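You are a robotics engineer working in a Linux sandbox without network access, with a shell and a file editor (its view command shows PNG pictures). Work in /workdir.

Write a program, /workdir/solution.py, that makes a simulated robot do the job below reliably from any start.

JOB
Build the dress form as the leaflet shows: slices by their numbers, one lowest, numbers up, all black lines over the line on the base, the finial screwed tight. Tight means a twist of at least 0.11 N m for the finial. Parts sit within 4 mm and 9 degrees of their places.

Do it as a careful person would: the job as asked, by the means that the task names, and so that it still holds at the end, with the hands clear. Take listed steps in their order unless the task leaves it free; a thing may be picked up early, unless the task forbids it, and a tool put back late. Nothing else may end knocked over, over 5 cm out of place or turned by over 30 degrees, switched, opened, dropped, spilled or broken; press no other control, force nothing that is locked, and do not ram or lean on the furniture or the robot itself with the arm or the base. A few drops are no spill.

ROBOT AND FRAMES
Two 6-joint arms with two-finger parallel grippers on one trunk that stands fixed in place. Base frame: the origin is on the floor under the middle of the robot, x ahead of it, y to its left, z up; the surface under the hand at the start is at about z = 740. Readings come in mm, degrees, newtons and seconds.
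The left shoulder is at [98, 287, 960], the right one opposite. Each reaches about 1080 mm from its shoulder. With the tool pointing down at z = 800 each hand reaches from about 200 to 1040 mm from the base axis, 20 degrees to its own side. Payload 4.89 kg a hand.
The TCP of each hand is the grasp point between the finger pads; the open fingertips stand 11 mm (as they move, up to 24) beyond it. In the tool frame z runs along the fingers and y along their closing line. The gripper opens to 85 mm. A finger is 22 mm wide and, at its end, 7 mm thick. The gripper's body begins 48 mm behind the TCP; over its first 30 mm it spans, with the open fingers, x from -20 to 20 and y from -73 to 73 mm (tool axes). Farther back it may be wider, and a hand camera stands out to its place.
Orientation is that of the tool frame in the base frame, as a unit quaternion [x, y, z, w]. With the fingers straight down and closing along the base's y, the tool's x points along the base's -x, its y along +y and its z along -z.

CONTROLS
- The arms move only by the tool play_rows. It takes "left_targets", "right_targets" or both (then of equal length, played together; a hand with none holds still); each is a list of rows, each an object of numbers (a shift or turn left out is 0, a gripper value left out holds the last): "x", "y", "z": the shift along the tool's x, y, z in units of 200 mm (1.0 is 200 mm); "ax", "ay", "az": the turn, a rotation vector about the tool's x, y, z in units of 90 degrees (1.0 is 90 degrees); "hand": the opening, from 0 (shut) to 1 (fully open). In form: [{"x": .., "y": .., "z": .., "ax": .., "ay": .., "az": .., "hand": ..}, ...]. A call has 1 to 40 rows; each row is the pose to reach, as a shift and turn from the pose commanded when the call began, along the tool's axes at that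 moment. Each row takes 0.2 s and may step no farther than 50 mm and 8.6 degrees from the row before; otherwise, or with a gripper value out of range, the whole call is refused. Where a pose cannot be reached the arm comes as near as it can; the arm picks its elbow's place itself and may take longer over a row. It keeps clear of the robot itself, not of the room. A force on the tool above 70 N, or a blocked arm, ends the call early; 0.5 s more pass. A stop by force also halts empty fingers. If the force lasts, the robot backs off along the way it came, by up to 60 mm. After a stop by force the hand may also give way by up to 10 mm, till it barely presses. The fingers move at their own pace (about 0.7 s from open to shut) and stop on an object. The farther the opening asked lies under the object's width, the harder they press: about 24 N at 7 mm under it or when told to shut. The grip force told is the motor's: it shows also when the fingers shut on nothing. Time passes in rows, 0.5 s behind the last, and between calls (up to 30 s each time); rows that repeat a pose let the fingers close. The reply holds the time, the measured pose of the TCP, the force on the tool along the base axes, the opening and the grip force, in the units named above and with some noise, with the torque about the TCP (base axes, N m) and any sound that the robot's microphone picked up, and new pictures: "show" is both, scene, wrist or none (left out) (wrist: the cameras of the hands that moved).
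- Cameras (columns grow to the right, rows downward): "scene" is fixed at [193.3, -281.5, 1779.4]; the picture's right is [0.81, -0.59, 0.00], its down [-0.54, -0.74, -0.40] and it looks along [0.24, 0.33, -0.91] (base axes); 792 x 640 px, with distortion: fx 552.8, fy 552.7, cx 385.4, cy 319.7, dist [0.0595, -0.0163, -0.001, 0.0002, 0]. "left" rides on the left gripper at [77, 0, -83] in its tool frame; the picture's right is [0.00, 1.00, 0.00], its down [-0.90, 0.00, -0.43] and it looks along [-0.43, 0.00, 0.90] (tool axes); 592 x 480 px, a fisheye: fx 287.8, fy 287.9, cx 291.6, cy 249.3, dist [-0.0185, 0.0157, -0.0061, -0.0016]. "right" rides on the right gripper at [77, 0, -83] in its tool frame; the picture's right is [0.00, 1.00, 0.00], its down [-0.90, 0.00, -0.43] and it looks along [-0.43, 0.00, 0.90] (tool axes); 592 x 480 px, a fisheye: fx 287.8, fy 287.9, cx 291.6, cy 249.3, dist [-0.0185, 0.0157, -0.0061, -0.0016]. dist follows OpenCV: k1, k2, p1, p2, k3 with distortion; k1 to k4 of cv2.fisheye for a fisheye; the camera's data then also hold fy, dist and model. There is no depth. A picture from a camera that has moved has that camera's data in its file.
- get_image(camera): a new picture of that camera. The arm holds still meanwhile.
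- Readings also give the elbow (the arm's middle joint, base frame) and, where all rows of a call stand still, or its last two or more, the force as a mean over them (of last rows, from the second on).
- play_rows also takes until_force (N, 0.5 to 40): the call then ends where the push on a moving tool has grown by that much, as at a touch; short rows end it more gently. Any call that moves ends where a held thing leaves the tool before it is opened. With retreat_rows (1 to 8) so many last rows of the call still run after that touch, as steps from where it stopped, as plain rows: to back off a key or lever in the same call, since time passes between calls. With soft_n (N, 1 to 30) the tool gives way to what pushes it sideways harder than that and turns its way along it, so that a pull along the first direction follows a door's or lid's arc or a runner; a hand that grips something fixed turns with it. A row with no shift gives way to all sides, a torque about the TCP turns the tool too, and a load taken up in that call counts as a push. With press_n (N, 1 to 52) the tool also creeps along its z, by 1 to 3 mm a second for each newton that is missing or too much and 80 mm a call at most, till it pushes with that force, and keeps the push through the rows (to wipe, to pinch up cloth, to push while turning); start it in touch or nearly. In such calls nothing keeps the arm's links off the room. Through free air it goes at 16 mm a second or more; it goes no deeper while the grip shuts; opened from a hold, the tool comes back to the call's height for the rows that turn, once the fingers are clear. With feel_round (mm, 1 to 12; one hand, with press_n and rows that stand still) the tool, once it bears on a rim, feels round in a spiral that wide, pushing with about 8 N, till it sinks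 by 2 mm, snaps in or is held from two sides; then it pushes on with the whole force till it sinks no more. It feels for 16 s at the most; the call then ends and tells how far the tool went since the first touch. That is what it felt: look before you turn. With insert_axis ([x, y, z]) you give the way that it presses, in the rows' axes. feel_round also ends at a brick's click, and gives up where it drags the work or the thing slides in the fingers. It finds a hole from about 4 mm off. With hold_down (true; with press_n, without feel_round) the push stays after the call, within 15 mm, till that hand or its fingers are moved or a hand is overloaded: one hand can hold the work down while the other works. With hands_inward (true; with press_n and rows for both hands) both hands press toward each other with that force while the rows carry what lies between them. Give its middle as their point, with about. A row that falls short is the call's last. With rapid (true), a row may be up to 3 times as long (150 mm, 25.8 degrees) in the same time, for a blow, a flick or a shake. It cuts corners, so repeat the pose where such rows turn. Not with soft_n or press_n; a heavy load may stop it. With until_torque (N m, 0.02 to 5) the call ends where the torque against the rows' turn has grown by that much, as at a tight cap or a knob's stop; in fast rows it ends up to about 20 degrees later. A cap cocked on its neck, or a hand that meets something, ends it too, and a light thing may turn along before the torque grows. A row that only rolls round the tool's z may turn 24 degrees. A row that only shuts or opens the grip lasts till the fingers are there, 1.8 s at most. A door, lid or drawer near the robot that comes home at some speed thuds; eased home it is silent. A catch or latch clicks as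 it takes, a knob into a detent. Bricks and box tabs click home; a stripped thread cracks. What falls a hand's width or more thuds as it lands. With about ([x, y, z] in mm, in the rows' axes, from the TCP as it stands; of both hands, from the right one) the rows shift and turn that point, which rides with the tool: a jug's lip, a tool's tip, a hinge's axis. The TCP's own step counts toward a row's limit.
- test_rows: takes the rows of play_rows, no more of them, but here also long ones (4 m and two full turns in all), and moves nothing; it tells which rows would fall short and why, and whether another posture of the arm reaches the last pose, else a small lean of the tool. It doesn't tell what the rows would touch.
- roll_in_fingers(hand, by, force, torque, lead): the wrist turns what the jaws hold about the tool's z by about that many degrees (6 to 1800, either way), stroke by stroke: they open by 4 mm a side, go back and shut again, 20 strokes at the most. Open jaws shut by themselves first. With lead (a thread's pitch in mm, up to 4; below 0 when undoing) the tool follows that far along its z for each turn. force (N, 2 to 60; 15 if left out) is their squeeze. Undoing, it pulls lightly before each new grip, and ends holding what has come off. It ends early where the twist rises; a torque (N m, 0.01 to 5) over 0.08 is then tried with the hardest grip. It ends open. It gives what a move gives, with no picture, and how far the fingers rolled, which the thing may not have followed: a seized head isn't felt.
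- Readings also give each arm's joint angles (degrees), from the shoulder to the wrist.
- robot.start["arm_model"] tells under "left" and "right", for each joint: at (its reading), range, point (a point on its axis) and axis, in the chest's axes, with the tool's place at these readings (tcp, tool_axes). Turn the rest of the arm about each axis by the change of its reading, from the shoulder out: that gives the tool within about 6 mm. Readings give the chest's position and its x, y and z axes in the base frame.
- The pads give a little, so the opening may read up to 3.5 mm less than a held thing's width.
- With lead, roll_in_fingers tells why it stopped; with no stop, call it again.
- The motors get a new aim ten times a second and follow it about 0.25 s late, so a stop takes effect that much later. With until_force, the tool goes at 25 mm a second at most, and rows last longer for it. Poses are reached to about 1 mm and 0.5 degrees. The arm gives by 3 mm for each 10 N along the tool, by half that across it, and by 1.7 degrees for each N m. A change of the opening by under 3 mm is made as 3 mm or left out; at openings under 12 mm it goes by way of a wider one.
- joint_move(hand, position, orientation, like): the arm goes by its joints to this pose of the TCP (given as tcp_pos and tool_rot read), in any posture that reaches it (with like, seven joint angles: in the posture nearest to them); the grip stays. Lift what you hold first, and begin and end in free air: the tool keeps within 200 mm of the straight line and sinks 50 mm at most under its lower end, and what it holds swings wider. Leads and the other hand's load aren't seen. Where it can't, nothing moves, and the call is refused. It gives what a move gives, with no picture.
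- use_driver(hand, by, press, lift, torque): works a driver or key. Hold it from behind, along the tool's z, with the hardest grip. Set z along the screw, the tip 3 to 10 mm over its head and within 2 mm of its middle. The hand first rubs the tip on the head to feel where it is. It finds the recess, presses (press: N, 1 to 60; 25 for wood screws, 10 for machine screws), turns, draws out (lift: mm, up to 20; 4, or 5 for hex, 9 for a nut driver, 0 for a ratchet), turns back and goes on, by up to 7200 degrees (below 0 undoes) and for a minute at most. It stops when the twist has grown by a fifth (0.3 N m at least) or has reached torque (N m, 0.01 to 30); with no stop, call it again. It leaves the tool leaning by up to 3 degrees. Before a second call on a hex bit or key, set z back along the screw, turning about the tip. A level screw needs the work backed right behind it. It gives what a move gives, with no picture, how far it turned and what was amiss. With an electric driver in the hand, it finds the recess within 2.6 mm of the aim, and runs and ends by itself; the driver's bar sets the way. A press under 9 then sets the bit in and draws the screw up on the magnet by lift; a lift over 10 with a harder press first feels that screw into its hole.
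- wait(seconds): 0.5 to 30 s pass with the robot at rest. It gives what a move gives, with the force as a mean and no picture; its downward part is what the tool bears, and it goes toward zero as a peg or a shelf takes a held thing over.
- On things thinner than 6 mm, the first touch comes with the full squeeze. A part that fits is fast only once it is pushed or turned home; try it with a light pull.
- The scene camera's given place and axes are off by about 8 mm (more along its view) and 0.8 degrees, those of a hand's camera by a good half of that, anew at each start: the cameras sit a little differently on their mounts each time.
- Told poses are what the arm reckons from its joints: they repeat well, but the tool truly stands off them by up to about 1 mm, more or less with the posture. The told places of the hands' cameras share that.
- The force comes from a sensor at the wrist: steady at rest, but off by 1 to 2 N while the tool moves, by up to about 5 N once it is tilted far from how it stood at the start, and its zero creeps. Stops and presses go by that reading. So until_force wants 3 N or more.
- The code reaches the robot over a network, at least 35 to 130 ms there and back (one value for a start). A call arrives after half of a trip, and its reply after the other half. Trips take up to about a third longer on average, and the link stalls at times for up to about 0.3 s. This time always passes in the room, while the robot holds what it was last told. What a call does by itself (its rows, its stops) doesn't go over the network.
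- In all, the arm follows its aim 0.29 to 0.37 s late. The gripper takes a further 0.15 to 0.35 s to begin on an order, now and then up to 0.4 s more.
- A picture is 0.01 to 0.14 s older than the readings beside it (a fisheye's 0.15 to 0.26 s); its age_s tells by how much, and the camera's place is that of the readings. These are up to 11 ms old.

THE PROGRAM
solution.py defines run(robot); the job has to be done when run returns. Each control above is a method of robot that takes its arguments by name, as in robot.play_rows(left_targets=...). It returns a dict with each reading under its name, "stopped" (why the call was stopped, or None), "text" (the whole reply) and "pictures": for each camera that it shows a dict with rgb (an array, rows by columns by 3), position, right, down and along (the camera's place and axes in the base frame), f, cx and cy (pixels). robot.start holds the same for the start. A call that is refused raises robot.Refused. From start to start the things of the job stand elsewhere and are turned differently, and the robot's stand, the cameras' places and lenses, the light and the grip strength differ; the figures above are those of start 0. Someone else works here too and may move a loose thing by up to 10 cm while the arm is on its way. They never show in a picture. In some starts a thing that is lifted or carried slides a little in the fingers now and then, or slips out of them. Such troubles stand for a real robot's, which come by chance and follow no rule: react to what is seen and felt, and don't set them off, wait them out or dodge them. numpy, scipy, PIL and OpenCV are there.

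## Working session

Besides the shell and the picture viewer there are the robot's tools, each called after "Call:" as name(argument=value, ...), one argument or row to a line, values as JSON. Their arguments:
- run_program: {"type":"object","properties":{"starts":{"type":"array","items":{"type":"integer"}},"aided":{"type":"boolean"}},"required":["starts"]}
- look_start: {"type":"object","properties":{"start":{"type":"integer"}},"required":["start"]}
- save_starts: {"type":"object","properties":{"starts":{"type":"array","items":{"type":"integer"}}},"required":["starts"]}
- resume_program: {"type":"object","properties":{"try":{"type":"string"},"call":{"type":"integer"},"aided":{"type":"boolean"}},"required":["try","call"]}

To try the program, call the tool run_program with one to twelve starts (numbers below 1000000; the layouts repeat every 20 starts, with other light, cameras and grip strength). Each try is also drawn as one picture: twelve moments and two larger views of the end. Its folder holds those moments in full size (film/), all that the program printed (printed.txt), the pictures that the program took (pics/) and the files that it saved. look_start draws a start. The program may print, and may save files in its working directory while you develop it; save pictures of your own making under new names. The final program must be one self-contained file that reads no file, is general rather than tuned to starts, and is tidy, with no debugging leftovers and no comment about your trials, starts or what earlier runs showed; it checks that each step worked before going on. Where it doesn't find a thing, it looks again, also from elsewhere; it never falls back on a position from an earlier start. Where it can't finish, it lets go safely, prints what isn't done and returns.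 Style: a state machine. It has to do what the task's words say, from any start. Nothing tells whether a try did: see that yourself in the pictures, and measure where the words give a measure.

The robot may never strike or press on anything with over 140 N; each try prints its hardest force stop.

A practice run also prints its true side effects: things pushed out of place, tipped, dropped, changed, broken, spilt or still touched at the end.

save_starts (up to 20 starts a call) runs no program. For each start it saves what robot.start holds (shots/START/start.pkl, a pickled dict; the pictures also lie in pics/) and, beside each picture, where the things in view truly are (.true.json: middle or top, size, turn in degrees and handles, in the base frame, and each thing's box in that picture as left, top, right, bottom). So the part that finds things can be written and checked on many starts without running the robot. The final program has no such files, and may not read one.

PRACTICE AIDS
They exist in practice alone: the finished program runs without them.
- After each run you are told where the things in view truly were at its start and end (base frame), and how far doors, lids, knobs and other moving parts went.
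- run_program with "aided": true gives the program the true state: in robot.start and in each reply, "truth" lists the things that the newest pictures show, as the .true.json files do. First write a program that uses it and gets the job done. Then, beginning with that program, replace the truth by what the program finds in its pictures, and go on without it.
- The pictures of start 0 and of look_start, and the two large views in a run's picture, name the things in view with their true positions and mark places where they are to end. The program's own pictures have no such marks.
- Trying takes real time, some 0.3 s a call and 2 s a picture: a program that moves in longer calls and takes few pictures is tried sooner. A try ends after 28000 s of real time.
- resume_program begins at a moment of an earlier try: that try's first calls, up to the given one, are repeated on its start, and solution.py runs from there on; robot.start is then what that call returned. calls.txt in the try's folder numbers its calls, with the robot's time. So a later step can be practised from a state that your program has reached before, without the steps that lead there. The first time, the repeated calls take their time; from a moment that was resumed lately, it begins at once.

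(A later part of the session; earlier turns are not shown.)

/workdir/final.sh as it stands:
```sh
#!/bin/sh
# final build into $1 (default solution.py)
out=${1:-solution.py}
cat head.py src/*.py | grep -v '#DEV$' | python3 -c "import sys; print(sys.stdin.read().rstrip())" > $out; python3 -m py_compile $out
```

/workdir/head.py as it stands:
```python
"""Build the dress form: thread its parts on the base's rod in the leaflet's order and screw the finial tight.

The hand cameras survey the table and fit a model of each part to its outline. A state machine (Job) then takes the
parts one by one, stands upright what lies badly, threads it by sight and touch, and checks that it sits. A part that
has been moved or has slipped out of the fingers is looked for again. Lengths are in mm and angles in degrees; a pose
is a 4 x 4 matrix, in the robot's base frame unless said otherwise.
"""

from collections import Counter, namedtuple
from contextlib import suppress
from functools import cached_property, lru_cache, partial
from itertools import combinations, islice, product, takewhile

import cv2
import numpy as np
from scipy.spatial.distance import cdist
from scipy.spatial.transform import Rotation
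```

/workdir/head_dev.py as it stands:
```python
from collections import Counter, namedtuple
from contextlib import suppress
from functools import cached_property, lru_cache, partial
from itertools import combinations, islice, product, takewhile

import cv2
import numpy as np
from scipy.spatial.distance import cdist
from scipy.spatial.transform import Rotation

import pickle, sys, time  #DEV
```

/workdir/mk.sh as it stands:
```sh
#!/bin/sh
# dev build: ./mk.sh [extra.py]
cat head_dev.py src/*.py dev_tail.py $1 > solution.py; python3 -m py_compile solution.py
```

Call:
run_program(
  starts=[0,1,2,3,5,6,7,8,9],
  aided=true,
)

```text
start 0: the program ran to its end; ended at 242 s after 158 calls; force stops 0; side effects: none; picture: runs/032_start0/film.png
truly, at the start (base frame, mm): dress form base middle [508.0, 43.0, 875.0], turned 11.0 degrees; stem ball middle [383.0, -166.0, 762.0], turned 92.0 degrees; pin dish middle [617.0, 302.0, 751.0], turned -160.0 degrees; stem column middle [425.0, 190.0, 765.0], turned 7.0 degrees; hip plate middle [492.0, -144.0, 752.0], turned 82.0 degrees; body slice middle [456.0, -354.0, 754.0], turned -44.0 degrees; body slice middle [315.0, 314.0, 754.0], turned -165.0 degrees; body slice middle [337.0, -82.0, 752.0], turned 90.0 degrees; body slice middle [407.0, 415.0, 754.0], turned -98.0 degrees; body slice middle [511.0, 264.0, 754.0], turned 31.0 degrees; body slice middle [305.0, -384.0, 754.0], turned -74.0 degrees; body slice middle [309.0, 405.0, 754.0], turned 127.0 degrees; body slice middle [397.0, -234.0, 754.0], turned -93.0 degrees; body slice middle [402.0, 315.0, 754.0], turned -91.0 degrees; body slice middle [318.0, -239.0, 754.0], turned -84.0 degrees; body slice middle [501.0, 429.0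, 754.0], turned -180.0 degrees
truly, at the end (base frame, mm): dress form base middle [508.0, 43.0, 875.0], turned 11.0 degrees; stem ball middle [383.0, -166.0, 762.0], turned 92.0 degrees; stem column middle [425.0, 190.0, 765.0], turned 7.0 degrees; hip plate middle [492.0, -144.0, 752.0], turned 82.0 degrees; body slice middle [456.0, -354.0, 754.0], turned -44.0 degrees; body slice middle [315.0, 314.0, 754.0], turned -165.0 degrees; body slice middle [337.0, -82.0, 752.0], turned 90.0 degrees; body slice middle [407.0, 415.0, 754.0], turned -98.0 degrees; body slice middle [372.0, 43.0, 746.0], turned 120.0 degrees; body slice middle [305.0, -384.0, 754.0], turned -74.0 degrees; body slice middle [309.0, 405.0, 754.0], turned 127.0 degrees; body slice middle [397.0, -234.0, 754.0], turned -93.0 degrees; body slice middle [402.0, 315.0, 754.0], turned -91.0 degrees; body slice middle [318.0, -239.0, 754.0], turned -84.0 degrees; body slice middle [501.0, 429.0, 754.0], turned -180.0 degrees; body slice middle [327.0, 215.0, 754.0], turned -88.0 degrees

start 1: the program ran to its end; ended at 242 s after 155 calls; force stops 0; side effects: none; picture: runs/032_start1/film.png
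truly, at the start (base frame, mm): dress form base middle [493.0, -96.0, 875.0], turned -58.0 degrees; stem ball middle [395.0, -305.0, 762.0], turned -135.0 degrees; pin dish middle [521.0, 180.0, 754.0], turned 32.0 degrees; stem column middle [554.0, 279.0, 765.0], turned -148.0 degrees; hip plate middle [478.0, -233.0, 750.0], turned -179.0 degrees; body slice middle [436.0, -511.0, 754.0], turned 8.0 degrees; body slice middle [290.0, 150.0, 754.0], turned -85.0 degrees; body slice middle [316.0, -239.0, 752.0], turned 74.0 degrees; body slice middle [380.0, 259.0, 754.0], turned -96.0 degrees; body slice middle [460.0, 87.0, 754.0], turned 23.0 degrees; body slice middle [309.0, -514.0, 754.0], turned -148.0 degrees; body slice middle [302.0, 273.0, 754.0], turned -172.0 degrees; body slice middle [431.0, -424.0, 754.0], turned -115.0 degrees; body slice middle [378.0, 159.0, 754.0], turned -89.0 degrees; body slice middle [319.0, -400.0, 754.0], turned -83.0 degrees; body slice middle [454.0, 319.0, 752.0], turned -66.0 degrees
truly, at the end (base frame, mm): dress form base middle [493.0, -96.0, 875.0], turned -58.0 degrees; stem ball middle [395.0, -305.0, 762.0], turned -135.0 degrees; pin dish middle [521.0, 180.0, 754.0], turned 32.0 degrees; stem column middle [554.0, 279.0, 765.0], turned -148.0 degrees; hip plate middle [478.0, -233.0, 750.0], turned -179.0 degrees; body slice middle [436.0, -511.0, 754.0], turned 8.0 degrees; body slice middle [290.0, 150.0, 754.0], turned -85.0 degrees; body slice middle [316.0, -239.0, 752.0], turned 74.0 degrees; body slice middle [380.0, 259.0, 754.0], turned -96.0 degrees; body slice middle [460.0, 87.0, 754.0], turned 23.0 degrees; body slice middle [309.0, -514.0, 754.0], turned -148.0 degrees; body slice middle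 [356.0, -95.0, 746.0], turned -150.0 degrees; body slice middle [431.0, -424.0, 754.0], turned -115.0 degrees; body slice middle [378.0, 159.0, 754.0], turned -89.0 degrees; body slice middle [319.0, -400.0, 754.0], turned -83.0 degrees; body slice middle [454.0, 319.0, 752.0], turned -66.0 degrees

start 2: the program ran to its end; ended at 282 s after 173 calls; force stops 0; side effects: none; picture: runs/032_start2/film.png
truly, at the start (base frame, mm): dress form base middle [437.0, -11.0, 875.0], turned -89.0 degrees; stem ball middle [453.0, -228.0, 762.0], turned 115.0 degrees; pin dish middle [446.0, 261.0, 754.0], turned 140.0 degrees; stem column middle [363.0, 177.0, 765.0], turned -85.0 degrees; hip plate middle [449.0, -140.0, 752.0], turned -55.0 degrees; body slice middle [415.0, -432.0, 753.0], turned 79.0 degrees; body slice middle [271.0, 271.0, 754.0], turned -87.0 degrees; body slice middle [286.0, -152.0, 754.0], turned -154.0 degrees; body slice middle [372.0, 406.0, 754.0], turned 90.0 degrees; body slice middle [407.0, 110.0, 751.0], turned 45.0 degrees; body slice middle [272.0, -380.0, 754.0], turned -168.0 degrees; body slice middle [274.0, 402.0, 754.0], turned -111.0 degrees; body slice middle [361.0, -279.0, 754.0], turned -95.0 degrees; body slice middle [344.0, 269.0, 754.0], turned -92.0 degrees; body slice middle [282.0, -282.0, 754.0], turned -86.0 degrees; body slice middle [470.0, 375.0, 754.0], turned 148.0 degrees
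truly, at the end (base frame, mm): dress form base middle [437.0, -11.0, 875.0], turned -89.0 degrees; stem ball middle [453.0, -228.0, 762.0], turned 115.0 degrees; pin dish middle [446.0, 261.0, 754.0], turned 140.0 degrees; hip plate middle [449.0, -140.0, 752.0], turned -55.0 degrees; body slice middle [415.0, -432.0, 753.0], turned 79.0 degrees; body slice middle [271.0, 271.0, 754.0], turned -87.0 degrees; body slice middle [286.0, -152.0, 754.0], turned -154.0 degrees; body slice middle [407.0, 110.0, 751.0], turned 45.0 degrees; body slice middle [272.0, -380.0, 754.0], turned -168.0 degrees; body slice middle [274.0, 402.0, 754.0], turned -111.0 degrees; body slice middle [361.0, -279.0, 754.0], turned -95.0 degrees; body slice middle [300.0, -14.0, 746.0], turned -31.0 degrees; body slice middle [282.0, -282.0, 754.0], turned -86.0 degrees; body slice middle [470.0, 375.0, 754.0], turned 148.0 degrees; body slice middle [267.0, 171.0, 754.0], turned -89.0 degrees; neck middle [330.0, 116.0, 753.0], turned 170.0 degrees

start 3: the program ran to its end; ended at 237 s after 158 calls; force stops 0; side effects: none; picture: runs/032_start3/film.png
truly, at the start (base frame, mm): dress form base middle [489.0, -95.0, 875.0], turned -87.0 degrees; stem ball middle [354.0, -285.0, 762.0], turned -91.0 degrees; pin dish middle [465.0, 175.0, 754.0], turned -68.0 degrees; stem column middle [384.0, 1.0, 761.0], turned 29.0 degrees; hip plate middle [466.0, -275.0, 752.0], turned 75.0 degrees; body slice middle [399.0, -477.0, 754.0], turned 33.0 degrees; body slice middle [280.0, 157.0, 754.0], turned -81.0 degrees; body slice middle [273.0, -262.0, 754.0], turned 121.0 degrees; body slice middle [340.0, 315.0, 752.0], turned -178.0 degrees; body slice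 middle [435.0, 95.0, 754.0], turned -177.0 degrees; body slice middle [286.0, -490.0, 754.0], turned -84.0 degrees; body slice middle [269.0, 256.0, 754.0], turned -84.0 degrees; body slice middle [367.0, -362.0, 754.0], turned 168.0 degrees; body slice middle [352.0, 163.0, 754.0], turned -87.0 degrees; body slice middle [277.0, -390.0, 754.0], turned -84.0 degrees; body slice middle [440.0, 267.0, 754.0], turned -33.0 degrees
truly, at the end (base frame, mm): dress form base middle [489.0, -95.0, 875.0], turned -87.0 degrees; stem ball middle [354.0, -285.0, 762.0], turned -91.0 degrees; pin dish middle [465.0, 175.0, 754.0], turned -68.0 degrees; stem column middle [384.0, 1.0, 761.0], turned 29.0 degrees; hip plate middle [365.0, -107.0, 744.0], turned 27.0 degrees; body slice middle [399.0, -477.0, 754.0], turned 33.0 degrees; body slice middle [280.0, 157.0, 754.0], turned -81.0 degrees; body slice middle [273.0, -262.0, 754.0], turned 121.0 degrees; body slice middle [340.0, 315.0, 752.0], turned -178.0 degrees; body slice middle [435.0, 95.0, 754.0], turned -177.0 degrees; body slice middle [286.0, -490.0, 754.0], turned -84.0 degrees; body slice middle [269.0, 256.0, 754.0], turned -84.0 degrees; body slice middle [367.0, -362.0, 754.0], turned 168.0 degrees; body slice middle [352.0, 163.0, 754.0], turned -87.0 degrees; body slice middle [277.0, -390.0, 754.0], turned -84.0 degrees; body slice middle [440.0, 267.0, 754.0], turned -33.0 degrees

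start 5: the program ran to its end; ended at 253 s after 163 calls; force stops 0; side effects: none; picture: runs/032_start5/film.png
truly, at the start (base frame, mm): dress form base middle [432.0, -73.0, 875.0], turned 69.0 degrees; stem ball middle [370.0, -247.0, 762.0], turned -95.0 degrees; pin dish middle [426.0, 226.0, 754.0], turned -93.0 degrees; stem column middle [497.0, 180.0, 765.0], turned 50.0 degrees; hip plate middle [463.0, -245.0, 752.0], turned -124.0 degrees; body slice middle [370.0, -447.0, 754.0], turned -89.0 degrees; body slice middle [270.0, 225.0, 754.0], turned -85.0 degrees; body slice middle [263.0, -247.0, 754.0], turned 105.0 degrees; body slice middle [327.0, 344.0, 754.0], turned 95.0 degrees; body slice middle [490.0, 94.0, 754.0], turned -161.0 degrees; body slice middle [277.0, -478.0, 754.0], turned -83.0 degrees; body slice middle [232.0, 346.0, 754.0], turned 89.0 degrees; body slice middle [370.0, -322.0, 754.0], turned 58.0 degrees; body slice middle [343.0, 226.0, 754.0], turned -91.0 degrees; body slice middle [286.0, -347.0, 754.0], turned -88.0 degrees; body slice middle [473.0, 326.0, 754.0], turned 166.0 degrees
truly, at the end (base frame, mm): dress form base middle [432.0, -73.0, 875.0], turned 69.0 degrees; stem ball middle [370.0, -247.0, 762.0], turned -95.0 degrees; pin dish middle [426.0, 226.0, 754.0], turned -93.0 degrees; stem column middle [497.0, 180.0, 765.0], turned 50.0 degrees; hip plate middle [463.0, -245.0, 752.0], turned -124.0 degrees; body slice middle [370.0, -447.0, 754.0], turned -89.0 degrees; body slice middle [270.0, 225.0, 754.0], turned -85.0 degrees; body slice middle [263.0, -247.0, 754.0], turned 105.0 degrees; body slice middle [322.0, -64.0, 746.0], turned 152.0 degrees; body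 slice middle [490.0, 94.0, 754.0], turned -161.0 degrees; body slice middle [277.0, -478.0, 754.0], turned -83.0 degrees; body slice middle [232.0, 346.0, 754.0], turned 89.0 degrees; body slice middle [370.0, -322.0, 754.0], turned 58.0 degrees; body slice middle [343.0, 226.0, 754.0], turned -91.0 degrees; body slice middle [286.0, -347.0, 754.0], turned -88.0 degrees; body slice middle [473.0, 326.0, 754.0], turned 166.0 degrees
Lost from the fingers: slice 4.

start 6: the program ran to its end; ended at 226 s after 144 calls; force stops 0; side effects: none; picture: runs/032_start6/film.png
truly, at the start (base frame, mm): dress form base middle [716.0, -65.0, 875.0], turned 56.0 degrees; stem ball middle [743.0, -212.0, 762.0], turned 21.0 degrees; pin dish middle [821.0, 227.0, 754.0], turned -30.0 degrees; stem column middle [634.0, 103.0, 765.0], turned -105.0 degrees; hip plate middle [715.0, -273.0, 752.0], turned 178.0 degrees; body slice middle [644.0, -447.0, 754.0], turned -90.0 degrees; body slice middle [565.0, 241.0, 754.0], turned -105.0 degrees; body slice middle [571.0, -245.0, 754.0], turned -97.0 degrees; body slice middle [654.0, 362.0, 754.0], turned -145.0 degrees; body slice middle [730.0, 122.0, 754.0], turned -96.0 degrees; body slice middle [541.0, -471.0, 754.0], turned -65.0 degrees; body slice middle [577.0, 326.0, 754.0], turned -91.0 degrees; body slice middle [655.0, -362.0, 754.0], turned -3.0 degrees; body slice middle [650.0, 224.0, 754.0], turned -93.0 degrees; body slice middle [562.0, -345.0, 754.0], turned -89.0 degrees; body slice middle [750.0, 328.0, 754.0], turned -121.0 degrees
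truly, at the end (base frame, mm): dress form base middle [716.0, -65.0, 875.0], turned 56.0 degrees; stem ball middle [743.0, -212.0, 762.0], turned 21.0 degrees; pin dish middle [821.0, 227.0, 754.0], turned -30.0 degrees; stem column middle [634.0, 103.0, 765.0], turned -105.0 degrees; hip plate middle [715.0, -273.0, 752.0], turned 178.0 degrees; body slice middle [644.0, -447.0, 754.0], turned -90.0 degrees; body slice middle [565.0, 241.0, 754.0], turned -105.0 degrees; body slice middle [571.0, -245.0, 754.0], turned -97.0 degrees; body slice middle [654.0, 362.0, 754.0], turned -145.0 degrees; body slice middle [730.0, 122.0, 754.0], turned -96.0 degrees; body slice middle [541.0, -471.0, 754.0], turned -65.0 degrees; body slice middle [577.0, 326.0, 754.0], turned -91.0 degrees; body slice middle [583.0, -61.0, 746.0], turned 152.0 degrees; body slice middle [650.0, 224.0, 754.0], turned -93.0 degrees; body slice middle [562.0, -345.0, 754.0], turned -89.0 degrees; body slice middle [750.0, 328.0, 754.0], turned -121.0 degrees

start 7: the program ran to its end; ended at 525 s after 292 calls; force stops 0; side effects: none; picture: runs/032_start7/film.png
truly, at the start (base frame, mm): dress form base middle [577.0, -3.0, 875.0], turned -128.0 degrees; stem ball middle [476.0, -188.0, 762.0], turned -78.0 degrees; pin dish middle [626.0, 294.0, 754.0], turned 116.0 degrees; stem column middle [453.0, 191.0, 765.0], turned 102.0 degrees; hip plate middle [659.0, -239.0, 751.0], turned 64.0 degrees; body slice middle [456.0, -369.0, 754.0], turned -89.0 degrees; body slice middle [381.0, 267.0, 754.0], turned -87.0 degrees; body slice middle [380.0, -129.0, 754.0], turned -51.0 degrees; body slice middle [461.0, 397.0, 754.0], turned -36.0 degrees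; body slice middle [574.0, 155.0, 754.0], turned 159.0 degrees; body slice middle [352.0, -421.0, 752.0], turned -125.0 degrees; body slice middle [352.0, 366.0, 754.0], turned -65.0 degrees; body slice middle [491.0, -274.0, 754.0], turned -100.0 degrees; body slice middle [454.0, 265.0, 754.0], turned -92.0 degrees; body slice middle [373.0, -267.0, 754.0], turned -88.0 degrees; body slice middle [537.0, 364.0, 754.0], turned -92.0 degrees
truly, at the end (base frame, mm): dress form base middle [578.0, -3.0, 875.0], turned -128.0 degrees; stem ball middle [578.0, -3.0, 774.0], turned -75.0 degrees; pin dish middle [577.0, -4.0, 794.0], turned 165.0 degrees; stem column middle [578.0, -2.0, 808.0], turned 28.0 degrees; hip plate middle [578.0, -3.0, 830.0], turned 51.0 degrees; body slice middle [579.0, -5.0, 841.0], turned -128.0 degrees; body slice middle [579.0, -4.0, 853.0], turned -127.0 degrees; body slice middle [579.0, -4.0, 865.0], turned -128.0 degrees; body slice middle [461.0, 397.0, 754.0], turned -36.0 degrees; body slice middle [574.0, 155.0, 754.0], turned 159.0 degrees; body slice middle [352.0, -421.0, 752.0], turned -125.0 degrees; body slice middle [352.0, 366.0, 754.0], turned -65.0 degrees; body slice middle [491.0, -274.0, 754.0], turned -100.0 degrees; body slice middle [454.0, 265.0, 754.0], turned -92.0 degrees; body slice middle [373.0, -267.0, 754.0], turned -88.0 degrees; body slice middle [537.0, 364.0, 754.0], turned -92.0 degrees

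start 8: the program ran to its end; ended at 441 s after 227 calls; force stops 0; side effects: none; picture: runs/032_start8/film.png
truly, at the start (base frame, mm): dress form base middle [466.0, -74.0, 875.0], turned 176.0 degrees; stem ball middle [448.0, -432.0, 762.0], turned -67.0 degrees; pin dish middle [469.0, 214.0, 754.0], turned 16.0 degrees; stem column middle [363.0, 133.0, 765.0], turned -9.0 degrees; hip plate middle [409.0, -211.0, 752.0], turned -95.0 degrees; body slice middle [347.0, -450.0, 754.0], turned -45.0 degrees; body slice middle [260.0, 232.0, 754.0], turned 104.0 degrees; body slice middle [282.0, -212.0, 754.0], turned -112.0 degrees; body slice middle [374.0, 314.0, 754.0], turned -102.0 degrees; body slice middle [439.0, 109.0, 754.0], turned -98.0 degrees; body slice middle [245.0, -444.0, 754.0], turned -155.0 degrees; body slice middle [311.0, 371.0, 752.0], turned 72.0 degrees; body slice middle [330.0, -313.0, 754.0], turned -94.0 degrees; body slice middle [356.0, 221.0, 754.0], turned 109.0 degrees; body slice middle [240.0, -330.0, 754.0], turned 73.0 degrees; body slice middle [527.0, 337.0, 754.0], turned 161.0 degrees
truly, at the end (base frame, mm): dress form base middle [465.0, -75.0, 875.0], turned 166.0 degrees; pin dish middle [465.0, -76.0, 794.0], turned 46.0 degrees; stem column middle [465.0, -76.0, 808.0], turned 72.0 degrees; hip plate middle [464.0, -76.0, 830.0], turned 165.0 degrees; body slice middle [464.0, -77.0, 841.0], turned 165.0 degrees; body slice middle [464.0, -78.0, 853.0], turned 162.0 degrees; body slice middle [282.0, -212.0, 754.0], turned -112.0 degrees; body slice middle [374.0, 314.0, 754.0], turned -102.0 degrees; body slice middle [439.0, 109.0, 754.0], turned -98.0 degrees; body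 slice middle [245.0, -444.0, 754.0], turned -155.0 degrees; body slice middle [311.0, 371.0, 752.0], turned 72.0 degrees; body slice middle [330.0, -313.0, 754.0], turned -94.0 degrees; body slice middle [356.0, 221.0, 754.0], turned 109.0 degrees; body slice middle [240.0, -330.0, 754.0], turned 74.0 degrees; body slice middle [527.0, 337.0, 754.0], turned 161.0 degrees; body slice middle [271.0, 77.0, 754.0], turned -71.0 degrees

start 9: the program ran to its end; ended at 680 s after 385 calls; force stops 0; side effects: none; picture: runs/032_start9/film.png
truly, at the start (base frame, mm): dress form base middle [670.0, -77.0, 875.0], turned 91.0 degrees; stem ball middle [574.0, -195.0, 762.0], turned 57.0 degrees; pin dish middle [738.0, 285.0, 754.0], turned 27.0 degrees; stem column middle [570.0, 79.0, 765.0], turned 177.0 degrees; hip plate middle [644.0, -271.0, 752.0], turned 17.0 degrees; body slice middle [580.0, -449.0, 754.0], turned -105.0 degrees; body slice middle [475.0, 206.0, 754.0], turned -81.0 degrees; body slice middle [480.0, -240.0, 754.0], turned -95.0 degrees; body slice middle [575.0, 369.0, 753.0], turned -71.0 degrees; body slice middle [632.0, 132.0, 754.0], turned -156.0 degrees; body slice middle [483.0, -484.0, 754.0], turned -12.0 degrees; body slice middle [460.0, 320.0, 754.0], turned 79.0 degrees; body slice middle [554.0, -339.0, 754.0], turned -96.0 degrees; body slice middle [547.0, 213.0, 754.0], turned -86.0 degrees; body slice middle [466.0, -418.0, 754.0], turned -178.0 degrees; body slice middle [674.0, 373.0, 754.0], turned -16.0 degrees
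truly, at the end (base frame, mm): dress form base middle [670.0, -77.0, 875.0], turned 91.0 degrees; pin dish middle [670.0, -77.0, 794.0], turned -73.0 degrees; stem column middle [670.0, -77.0, 808.0], turned -97.0 degrees; hip plate middle [670.0, -77.0, 830.0], turned 89.0 degrees; body slice middle [668.0, -77.0, 841.0], turned 91.0 degrees; body slice middle [668.0, -77.0, 853.0], turned 90.0 degrees; body slice middle [668.0, -77.0, 865.0], turned 90.0 degrees; body slice middle [669.0, -77.0, 877.0], turned 91.0 degrees; body slice middle [632.0, 132.0, 754.0], turned -156.0 degrees; body slice middle [483.0, -484.0, 754.0], turned -12.0 degrees; body slice middle [460.0, 320.0, 754.0], turned 79.0 degrees; body slice middle [554.0, -339.0, 754.0], turned -96.0 degrees; body slice middle [547.0, 213.0, 754.0], turned -86.0 degrees; body slice middle [466.0, -418.0, 754.0], turned -178.0 degrees; body slice middle [674.0, 373.0, 754.0], turned -16.0 degrees; body slice middle [460.0, 111.0, 754.0], turned 97.0 degrees
Lost from the fingers: slice 4.
```

```bash
cd /workdir && cp exp.py tmp/exp_stage.py; cp tmp/final_v2.py solution.py; for r in runs/032_start*; do echo $r; sed -n '/^MODE/,$p' $r/log.txt | awk '/^STAGED|^TRUE|^CANNOT/{f=1} f' | grep -v "^[lr] [0-9]* \|snap\|  nb\|^base scores\|^rel\|^reads" | cut -c1-120 | sed 's/ cpu .*//; s/  */ /g' | head -34 | tr '\n' ';'; echo; done
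```

```text
runs/032_start0
STAGED [660.68 146.33 760. -45.62 -49.27 84.68];== slice 5 plan 117.1;== slice 5 search 117.1;try slice 5 [497.22 106.66 757. ] 0.08 160;try slice 5 [594.22 178.66 757. ] 0.06 180;try slice 5 [452.22 176.66 757. ] 0.05 145;try slice 5 [530.22 175.66 757. ] 0.01 180;try slice 5 [511.22 263.66 757. ] -0.01 180;try slice 5 [606.22 267.66 757. ] 0.09 151;try slice 5 [594.22 175.66 757. ] 0.06 180;try slice 5 [592.22 421.66 757. ] 0.03 180;try slice 5 [341.22 379.66 757. ] 0.09 164;try slice 5 [574.22 381.66 757. ] 0.07 180;try slice 5 [581.22 137.66 757. ] -0.11 178;try slice 5 [477.22 93.66 757. ] 0.07 156;try ball [ 381.66 -165.33 757. ] 0.65 0;try column [ 381.66 -165.33 757. ] 0.35 0;try finial [ 381.66 -165.33 757. ] 0.32 78;try plate [527.11 635.05 757. ] 0.08 0;try ball [423.7 189.21 757. ] 0.31 0;try column [423.7 189.21 757. ] 0.66 0;try finial [423.7 189.21 757. ] 0.27 0;try plate [ 491.67 -144.63 757. ] 0.49 0;try ball [ 590.4 -123.74 757. ] 0.25 0;try column [ 590.4 -123.74 757. ] 0.25 4;try finial [ 590.4 -123.74 757. ] 0.62 0;try dish [262.09 411.4 757. ] 0.18 29;try cap [259.46 175.45 757. ] 0.14 0;try cap [ 513.88 -257.94 757. ] 0.59 0;try dish [616.81 301.67 757. ] 0.52 13;try neck [615.29 204.8 757. ] 0.53 23;try neck [531.29 -7.2 757. ] 0.23 94;try neck [516.29 97.8 757. ] 0.17 87;try neck [506.29 -13.2 757. ] 0.23 25;
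runs/032_start1
STAGED [715.14 84.24 758.95 42.53 -53.3 -92.16];== slice 7 plan 124.2;== slice 7 search 124.2;try slice 7 [234.12 221. 757. ] 0.14 171;try slice 7 [269.12 297. 757. ] 0.03 180;try slice 7 [325.12 299. 757. ] -0.0 180;try slice 7 [382.12 120. 757. ] 0.06 180;try slice 7 [303.12 272. 757. ] 0.0 179;try slice 7 [265.12 299. 757. ] 0.05 179;try slice 7 [272.12 189. 757. ] 0.06 163;try slice 7 [253.12 338. 757. ] 0.04 179;try slice 7 [362.12 320. 757. ] 0.04 166;try slice 7 [383.12 323. 757. ] 0.04 166;try slice 7 [432.12 102. 757. ] 0.07 164;try slice 7 [306.12 320. 757. ] 0.04 167;try ball [ 394.52 -305.51 757. ] 0.58 0;try column [ 394.52 -305.51 757. ] 0.3 6;try finial [ 394.52 -305.51 757. ] 0.34 77;try plate [ 478.28 -235.64 757. ] 0.61 16;try ball [556.33 282.55 757. ] 0.32 3;try column [556.33 282.55 757. ] 0.64 0;try finial [556.33 282.55 757. ] 0.24 0;try ball [ 582.05 -332.82 757. ] 0.23 0;try column [ 582.05 -332.82 757. ] 0.21 0;try finial [ 582.05 -332.82 757. ] 0.55 0;try ball [621.47 493.67 757. ] 0.18 72;try plate [621.47 493.67 757. ] 0.12 0;try cap [ 258.97 -460.76 757. ] 0.12 0;try dish [521.92 179.64 757. ] 0.6 0;try neck [582.63 10.76 757. ] 0.39 28;try neck [ 520.63 -440.24 757. ] 0.19 0;try neck [ 239.63 -212.24 757. ] 0.17 91;try neck [ 456.63 -134.24 757. ] 0.19 88;try neck [ 492.63 -152.24 757. ] 0.16 94;
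runs/032_start2
STAGED [669.61 85.35 766.71 46.51 -47.67 -82.09];== slice 9 plan 120.1;== slice 9 search 120.1;try slice 9 [237.24 133.66 757. ] 0.07 179;try slice 9 [416.24 404.66 757. ] 0.07 179;try slice 9 [516.24 401.66 757. ] 0.05 180;try slice 9 [453.24 128.66 757. ] 0.03 168;try slice 9 [348.24 268.66 757. ] -0.05 180;try slice 9 [379.24 118.66 757. ] 0.07 170;try slice 9 [235.24 132.66 757. ] 0.06 178;try slice 9 [208.24 438.66 757. ] 0.04 177;try slice 9 [203.24 292.66 757. ] 0.1 173;try slice 9 [467.24 417.66 757. ] 0.07 160;try slice 9 [302.24 175.66 757. ] 0.05 164;try slice 9 [204.24 105.66 757. ] 0.08 175;try plate [464.92 582.12 757. ] 0.05 0;try ball [362.58 176.27 757. ] 0.34 5;try column [362.58 176.27 757. ] 0.67 0;try finial [362.58 176.27 757. ] 0.25 77;try plate [ 449.49 -141.57 757. ] 0.53 0;try ball [ 454.41 -227.58 757. ] 0.58 0;try column [ 454.41 -227.58 757. ] 0.34 7;try finial [ 454.41 -227.58 757. ] 0.3 0;try ball [ 546.19 -132.25 757. ] 0.24 0;try column [ 546.19 -132.25 757. ] 0.28 6;try finial [ 546.19 -132.25 757. ] 0.56 0;try dish [446.56 259.86 757. ] 0.7 0;try cap [ 476.99 -286.1 757. ] 0.56 0;try neck [329.49 109.9 757. ] 0.4 30;try neck [449.49 41.9 757. ] 0.11 0;try neck [388.49 -28.1 757. ] 0.21 88;try neck [446.49 -67.1 757. ] 0.17 93;try neck [387.49 2.9 757. ] 0.22 89;still missing [];
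runs/032_start3
STAGED [637.17 164.17 760.95 -46.31 -47.03 81.76];== plate plan 115.4;== plate search 115.4;try plate [ 455.02 -120.55 757. ] 0.12 7;try plate [ 511.32 -128.92 757. ] 0.22 0;try plate [ 466.62 -274.49 757. ] 0.0 0;try plate [ 466.62 -274.49 757. ] 0.0 0;try plate [ 466.62 -274.49 757. ] 0.03 0;try plate [ 466.62 -274.49 757. ] 0.0 0;try plate [ 437.62 -104.49 757. ] 0.1 0;try plate [ 437.62 -104.49 757. ] 0.09 0;try plate [ 437.62 -104.49 757. ] 0.09 0;try plate [ 437.62 -104.49 757. ] 0.1 0;try plate [ 539.62 -233.49 757. ] 0.05 0;try plate [ 539.62 -233.49 757. ] 0.04 0;try plate [ 539.62 -233.49 757. ] 0.05 0;try plate [ 539.62 -233.49 757. ] 0.03 0;try plate [ 481.62 -136.49 757. ] 0.18 0;try plate [ 481.62 -136.49 757. ] 0.11 0;try plate [ 481.62 -136.49 757. ] 0.1 0;try plate [ 481.62 -136.49 757. ] 0.16 0;try plate [ 500.62 -176.49 757. ] 0.04 0;try plate [ 500.62 -176.49 757. ] 0.04 12;try plate [ 500.62 -176.49 757. ] 0.05 0;try plate [ 500.62 -176.49 757. ] 0.03 0;try plate [ 539.62 -333.49 757. ] 0.02 0;try plate [ 539.62 -333.49 757. ] 0.02 0;try plate [ 539.62 -333.49 757. ] 0.03 0;try plate [ 539.62 -333.49 757. ] 0.02 0;try plate [ 534.62 -265.49 757. ] 0.02 0;try plate [ 534.62 -265.49 757. ] 0.03 0;try plate [ 534.62 -265.49 757. ] 0.06 0;try plate [ 534.62 -265.49 757. ] 0.04 0;try plate [ 495.62 -214.49 757. ] 0.09 14;
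runs/032_start5
STAGED [629.73 -0.25 763.23 -47.53 -44.95 78.16];== slice 4 plan 123.8;== slice 4 search 123.8;try slice 4 [470.19 367.89 757. ] 0.06 172;try slice 4 [446.19 366.89 757. ] 0.05 180;try slice 4 [399.19 366.89 757. ] 0.01 180;try slice 4 [296.19 365.89 757. ] 0.03 180;try slice 4 [329.19 344.89 757. ] 0.05 180;try slice 4 [470.19 384.89 757. ] 0.06 163;try slice 4 [394.19 437.89 757. ] -0.01 180;try slice 4 [343.19 388.89 757. ] 0.09 167;try slice 4 [301.19 387.89 757. ] 0.09 166;try slice 4 [499.19 284.89 757. ] 0.07 179;try slice 4 [421.19 390.89 757. ] 0.08 167;try slice 4 [317.19 358.89 757. ] 0.04 180;try ball [ 370.97 -247.4 757. ] 0.66 0;try column [ 370.97 -247.4 757. ] 0.38 3;try finial [ 370.97 -247.4 757. ] 0.35 76;try plate [ 463.55 -245.97 757. ] 0.46 0;try ball [498.89 180.57 757. ] 0.33 2;try column [498.89 180.57 757. ] 0.64 0;try finial [498.89 180.57 757. ] 0.21 76;try ball [ 555.2 -248.56 757. ] 0.27 0;try column [ 555.2 -248.56 757. ] 0.24 0;try finial [ 555.2 -248.56 757. ] 0.65 0;try dish [ 210.26 -443.75 757. ] 0.1 0;try cap [ 210.26 -443.75 757. ] 0.14 0;try cap [209.1 268.9 757. ] 0.1 0;try dish [425.92 226.72 757. ] 0.59 0;try cap [ 464.18 -383.09 757. ] 0.63 0;try neck [379.68 119.29 757. ] 0.67 0;try neck [319.68 526.29 757. ] 0.13 0;try neck [ 442.68 -128.71 757. ] 0.15 0;try neck [ 475.68 -105.71 757. ] 0.2 12;
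runs/032_start6
STAGED [ 896.63 -108.48 761.04 43.54 -52.39 -90.06];== slice 8 plan 107.4;== slice 8 search 107.4;try slice 8 [ 780.02 -213.08 757. ] 0.02 180;try slice 8 [ 695.02 -210.08 757. ] 0.02 168;try slice 8 [ 599.02 -483.08 757. ] 0.05 179;try slice 8 [ 815.02 -214.08 757. ] 0.01 180;try slice 8 [ 655.02 -358.08 757. ] -0.04 180;try slice 8 [ 531.02 -439.08 757. ] 0.08 159;try slice 8 [ 504.02 -398.08 757. ] 0.09 171;try slice 8 [ 506.02 -259.08 757. ] 0.11 167;try slice 8 [ 505.02 -356.08 757. ] 0.07 169;try slice 8 [ 538.02 -206.08 757. ] 0.02 180;try slice 8 [ 502.02 -307.08 757. ] 0.08 168;try slice 8 [ 729.02 -503.08 757. ] 0.03 165;try plate [737.45 531.44 757. ] 0.05 0;try ball [634. 103.92 757. ] 0.33 5;try column [634. 103.92 757. ] 0.65 0;try finial [634. 103.92 757. ] 0.23 78;try plate [ 715.04 -272.76 757. ] 0.49 0;try ball [ 743.35 -211.82 757. ] 0.63 0;try column [ 743.35 -211.82 757. ] 0.31 0;try finial [ 743.35 -211.82 757. ] 0.34 0;try ball [ 828.72 -280.32 757. ] 0.27 0;try column [ 828.72 -280.32 757. ] 0.23 0;try finial [ 828.72 -280.32 757. ] 0.63 0;try dish [ 508.38 -446.49 757. ] 0.08 20;try cap [ 508.38 -446.49 757. ] 0.16 18;try cap [ 768.31 -337.95 757. ] 0.66 0;try dish [822.91 228.25 757. ] 0.54 0;try neck [859.74 94.57 757. ] 0.43 26;try neck [ 749.74 -106.43 757. ] 0.26 93;try neck [ 724.74 -120.43 757. ] 0.13 91;try neck [763.74 -84.43 757. ] 0.21 0;
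runs/032_start7
TRUE base [ 577.69 -2.43 740. -0. -0. -127.5 ];grasp right [ 378.82 -130.33 748. 0. 0. -51.99] tool az 128 lean 55 direct 70 ;== slice 3 approach 420.1;seen [0.19 0.2 0. 0. 0. 1.02] 0.48 True;== slice 3 grip 428.5;== slice 3 align 437.8;hold [-0.52 -0.03 0.07 -0. -0. -0.49] 0.41 0.41;rod (array([ 0.01, -0.31]), 0.05) (array([-2.3 , 1.03]), 0.04) (array([ 2.77, -0.12]), 0.04);== slice 3 find_form 442.6;base [ 577.59 -3.28 740. -0. -0. -127.5 ] 0.2;base [ 577.41 -3.51 740. -0. -0. -128. ] 0.42;== slice 3 align 494.1;hold [-0.17 0.17 0.05 -0. -0. -0. ] 0.46 0.46;rod (array([0.52, 0.15]), 0.46) (array([-0.38, 0.18]), 0.43) (array([1.07, 0.13]), 0.45);== slice 3 thread 508.6;== slice 3 lower 514.4;seated at -0.5;== slice 3 release 522.1;built [ 0.25 0.01 0.02 0. 0.01 -0.29] 0.39 [0.24];== slice 4 plan 525.1;
runs/032_start8
TRUE base [464.94 -73.3 740. 0. 0. 175.5 ];grasp right [262.42 232.25 748. 0. 0. 104.56] tool az 105 lean 55 direct 72 ;== slice 2 approach 338.9;seen [ 0.37 1.01 -0. 0. 0. -0.21] 0.65 True;== slice 2 grip 346.5;== slice 2 align 358.2;hold [-1.26 0.03 0.03 0. 0. -0.02] 0.47 0.47;rod (array([-0.05, 0.03]), 0.34) (array([-0.67, -0.07]), 0.33) (array([0.26, 0.04]), 0.33);== slice 2 thread 369.6;BLOCKED at 260.2 0;BLOCKED at 259.4 1;felt to [ 1.4 1.07 256.8 0.13 -0.28 3.62];BLOCKED at 256.6 2;== slice 2 draw_off 393.2;== slice 2 align 397.1;hold [ 0.2 -0.01 0.02 0. 0. -0.08] 0.44 0.44;rod (array([0.71, 1.14]), 0.39) (array([-0.35, 0.97]), 0.35) (array([1.13, 1.23]), 0.38);== slice 2 thread 405.8;BLOCKED at 258.0 0;BLOCKED at 258.0 1;felt to [ -0.15 0.5 218.46 0.27 -0.53 1.13];== slice 2 lower 429.7;CAUGHT at 217.7;seated at -0.2;== slice 2 release 438.2;built [-0.3 0.27 0.01 -0.01 -0.01 1.11] 0.46 [0.25];== slice 3 plan 441.2;
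runs/032_start9
TRUE base [669.73 -77.02 740. 0. 0. 90.5 ];grasp left [573.97 367.17 747.38 -8.36 -8.12 -71. ] tool az -71 lean 15 restage 0 66 ;== slice 4 approach 538.1;seen [-0.85 0.32 -0.47 0.59 0.54 0.07] 0.51 False;== slice 4 grip 548.1;== slice 4 set_down 559.2;TROUBLE stopped in row 11 (left hand): the held thing left the tool; the commanded pose is now the measured one ;== slice 4 recover 562.4;== slice 4 plan 567.1;== slice 4 search 567.1;still missing [];== slice 4 plan 580.2;grasp left [530.07 73.76 748. 0. 0. -85.3 ] tool az 95 lean 55 direct 66 ;== slice 4 approach 580.2;seen [0.27 0.59 0. 0. 0. 0.42] 0.59 True;== slice 4 grip 589.9;== slice 4 align 600.2;hold [-0.48 -0.24 0.03 0. 0. 0.04] 0.57 0.57;rod (array([-0.31, -0.3 ]), 0.04) (array([-2.56, -0.23]), 0.05) (array([2.64, 0.47]), 0.05);== slice 4 find_form 610.0;base [669.62 -77.24 740. 0. 0. 90.5 ] 0.16;ORACLE [512.41 13.53 825.27] 2 (row 19: the arm would meet the robot's body; short by 9.0 mm and 22.0 degrees; no clear;ORACLE [512.41 13.53 825.27] 2 (row 21: the arm would meet the robot's body; short by 5.0 mm and 4.0 degrees; no clear ;ORACLE [512.41 13.53 825.27] 3 (row 21: the arm would meet the robot's body; short by 9.0 mm and 22.0 degrees; no clear;ORACLE [512.41 13.53 825.27] 4 (row 22: the arm would meet the robot's body; short by 5.0 mm and 4.0 degrees; no clear ;ORACLE [512.41 13.53 825.27] 2 (row 20: the arm would meet the robot's body; short by 24.0 mm and 20.0 degrees; no clea;ORACLE [512.41 13.53 825.27] 2 (row 20: the arm would meet the robot's body; short by 39.0 mm and 20.0 degrees; no clea;base [669.72 -77.16 740. 0. 0. 91. ] 0.37;== slice 4 align 648.0;hold [-0.13 0.82 0.01 -0. -0. 0.01] 0.57 0.57;rod (array([0. , 0.41]), 0.33) (array([-0.68, 0.56]), 0.32) (array([0.82, 0.37]), 0.31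);== slice 4 thread 664.0;== slice 4 lower 669.9;seated at 0.7;
```

```bash
cd /workdir && for s in 0 1 2 3 5 6; do echo "$s: $(sed -n '/^STAGED/,$p' runs/032_start$s/log.txt | grep "^grasp\|^TROUBLE\|^NO GR" | cut -c1-110 | sed 's/  */ /g' | tr '\n' ';')"; done; ./final.sh tmp/final_v3.py && python3 lint.py tmp/final_v3.py; wc -l tmp/final_v3.py; ./mk.sh
```

```text
0: grasp left [664.25 147.34 755.73 -41.05 -45.94 85.18] tool az -177 lean 30 restage 0 80 LENGTHWISE;grasp left [665.38 147.92 755.1 -41.94 -49.62 86.11] tool az -174 lean 15 restage 0 80 LENGTHWISE;
1: grasp left [715.89 83.93 753.56 33.13 -43.81 -96.42] tool az 167 lean 30 restage 0 81 LENGTHWISE;
2: NO GRASP [671.27 84.76 740. -0. -0. -91.33];grasp left [672.15 86.79 762.4 38.94 -42.8 -83.17] tool az -180 lean 30 restage 0 85 LENGTHWISE;
3: grasp left [630.21 165. 764.12 96.97 96.87 50.92] tool az 180 lean 30 restage 128 85 LENGTHWISE;
5: grasp left [633.71 -0.62 758.88 -44.75 -42.06 80.45] tool az 178 lean 30 restage 0 85 LENGTHWISE;TROUBLE stopped in row 22 (left hand): the held thing left the tool; the commanded pose is now the measured on;
6: grasp right [ 896.89 -109.13 757.81 39.07 -42.86 -94.18] tool az 169 lean 3 restage 0 85 LENGTHWISE;
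unused local shared_spots along_columns
unused local shared_spots along_rows
unused local circle_mark z
unused local circle_mark facing
unused local circle_mark step
unused local box_mark shade
unused local box_mark facing
unused local box_mark start
unused local edges eye
unused local best_views around
unused local bores hole
unused local bores blue
unused local find_base disc
unused local find_base rim
unused local find_line middle
unused local find_mat grey
unused local find_mat spots
unused local raised_spots sift
unused local find_leaflet sheet
unused local label_picture place
unused local read_label y0
unused local read_label y1
unused local shows_number T
unused local shows_number view
unused local find_slices pin
unused local fit_anyhow spot
unused local fit_anyhow views
unused local find_parts tried
unused local rests outward
unused local rests middle
unused local prism spacing
unused local prism rim
unused local steps A
unused local steps B
unused local steps pace
unused local path pace
unused local threading_room hold
unused local threading_room seat
unused local rated_seats hand
unused local rated_seats hold
unused local lookouts back
unused local search shift
unused local see_rod members
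unused local see_rod ahead
undefined []
unused ['run', 'slice_shape']
unused attrs []
unknown self attrs []
long []
2123 tmp/final_v3.py
```

```bash
cd /workdir && ./final.sh && cmp solution.py tmp/final_v3.py && echo same && wc -l solution.py && python3 lint.py solution.py | head -30
```

```text
same
2123 solution.py
unused local shared_spots along_columns
unused local shared_spots along_rows
unused local circle_mark z
unused local circle_mark facing
unused local circle_mark step
unused local box_mark shade
unused local box_mark facing
unused local box_mark start
unused local edges eye
unused local best_views around
unused local bores hole
unused local bores blue
unused local find_base disc
unused local find_base rim
unused local find_line middle
unused local find_mat grey
unused local find_mat spots
unused local raised_spots sift
unused local find_leaflet sheet
unused local label_picture place
unused local read_label y0
unused local read_label y1
unused local shows_number T
unused local shows_number view
unused local find_slices pin
unused local fit_anyhow spot
unused local fit_anyhow views
unused local find_parts tried
unused local rests outward
unused local rests middle
```

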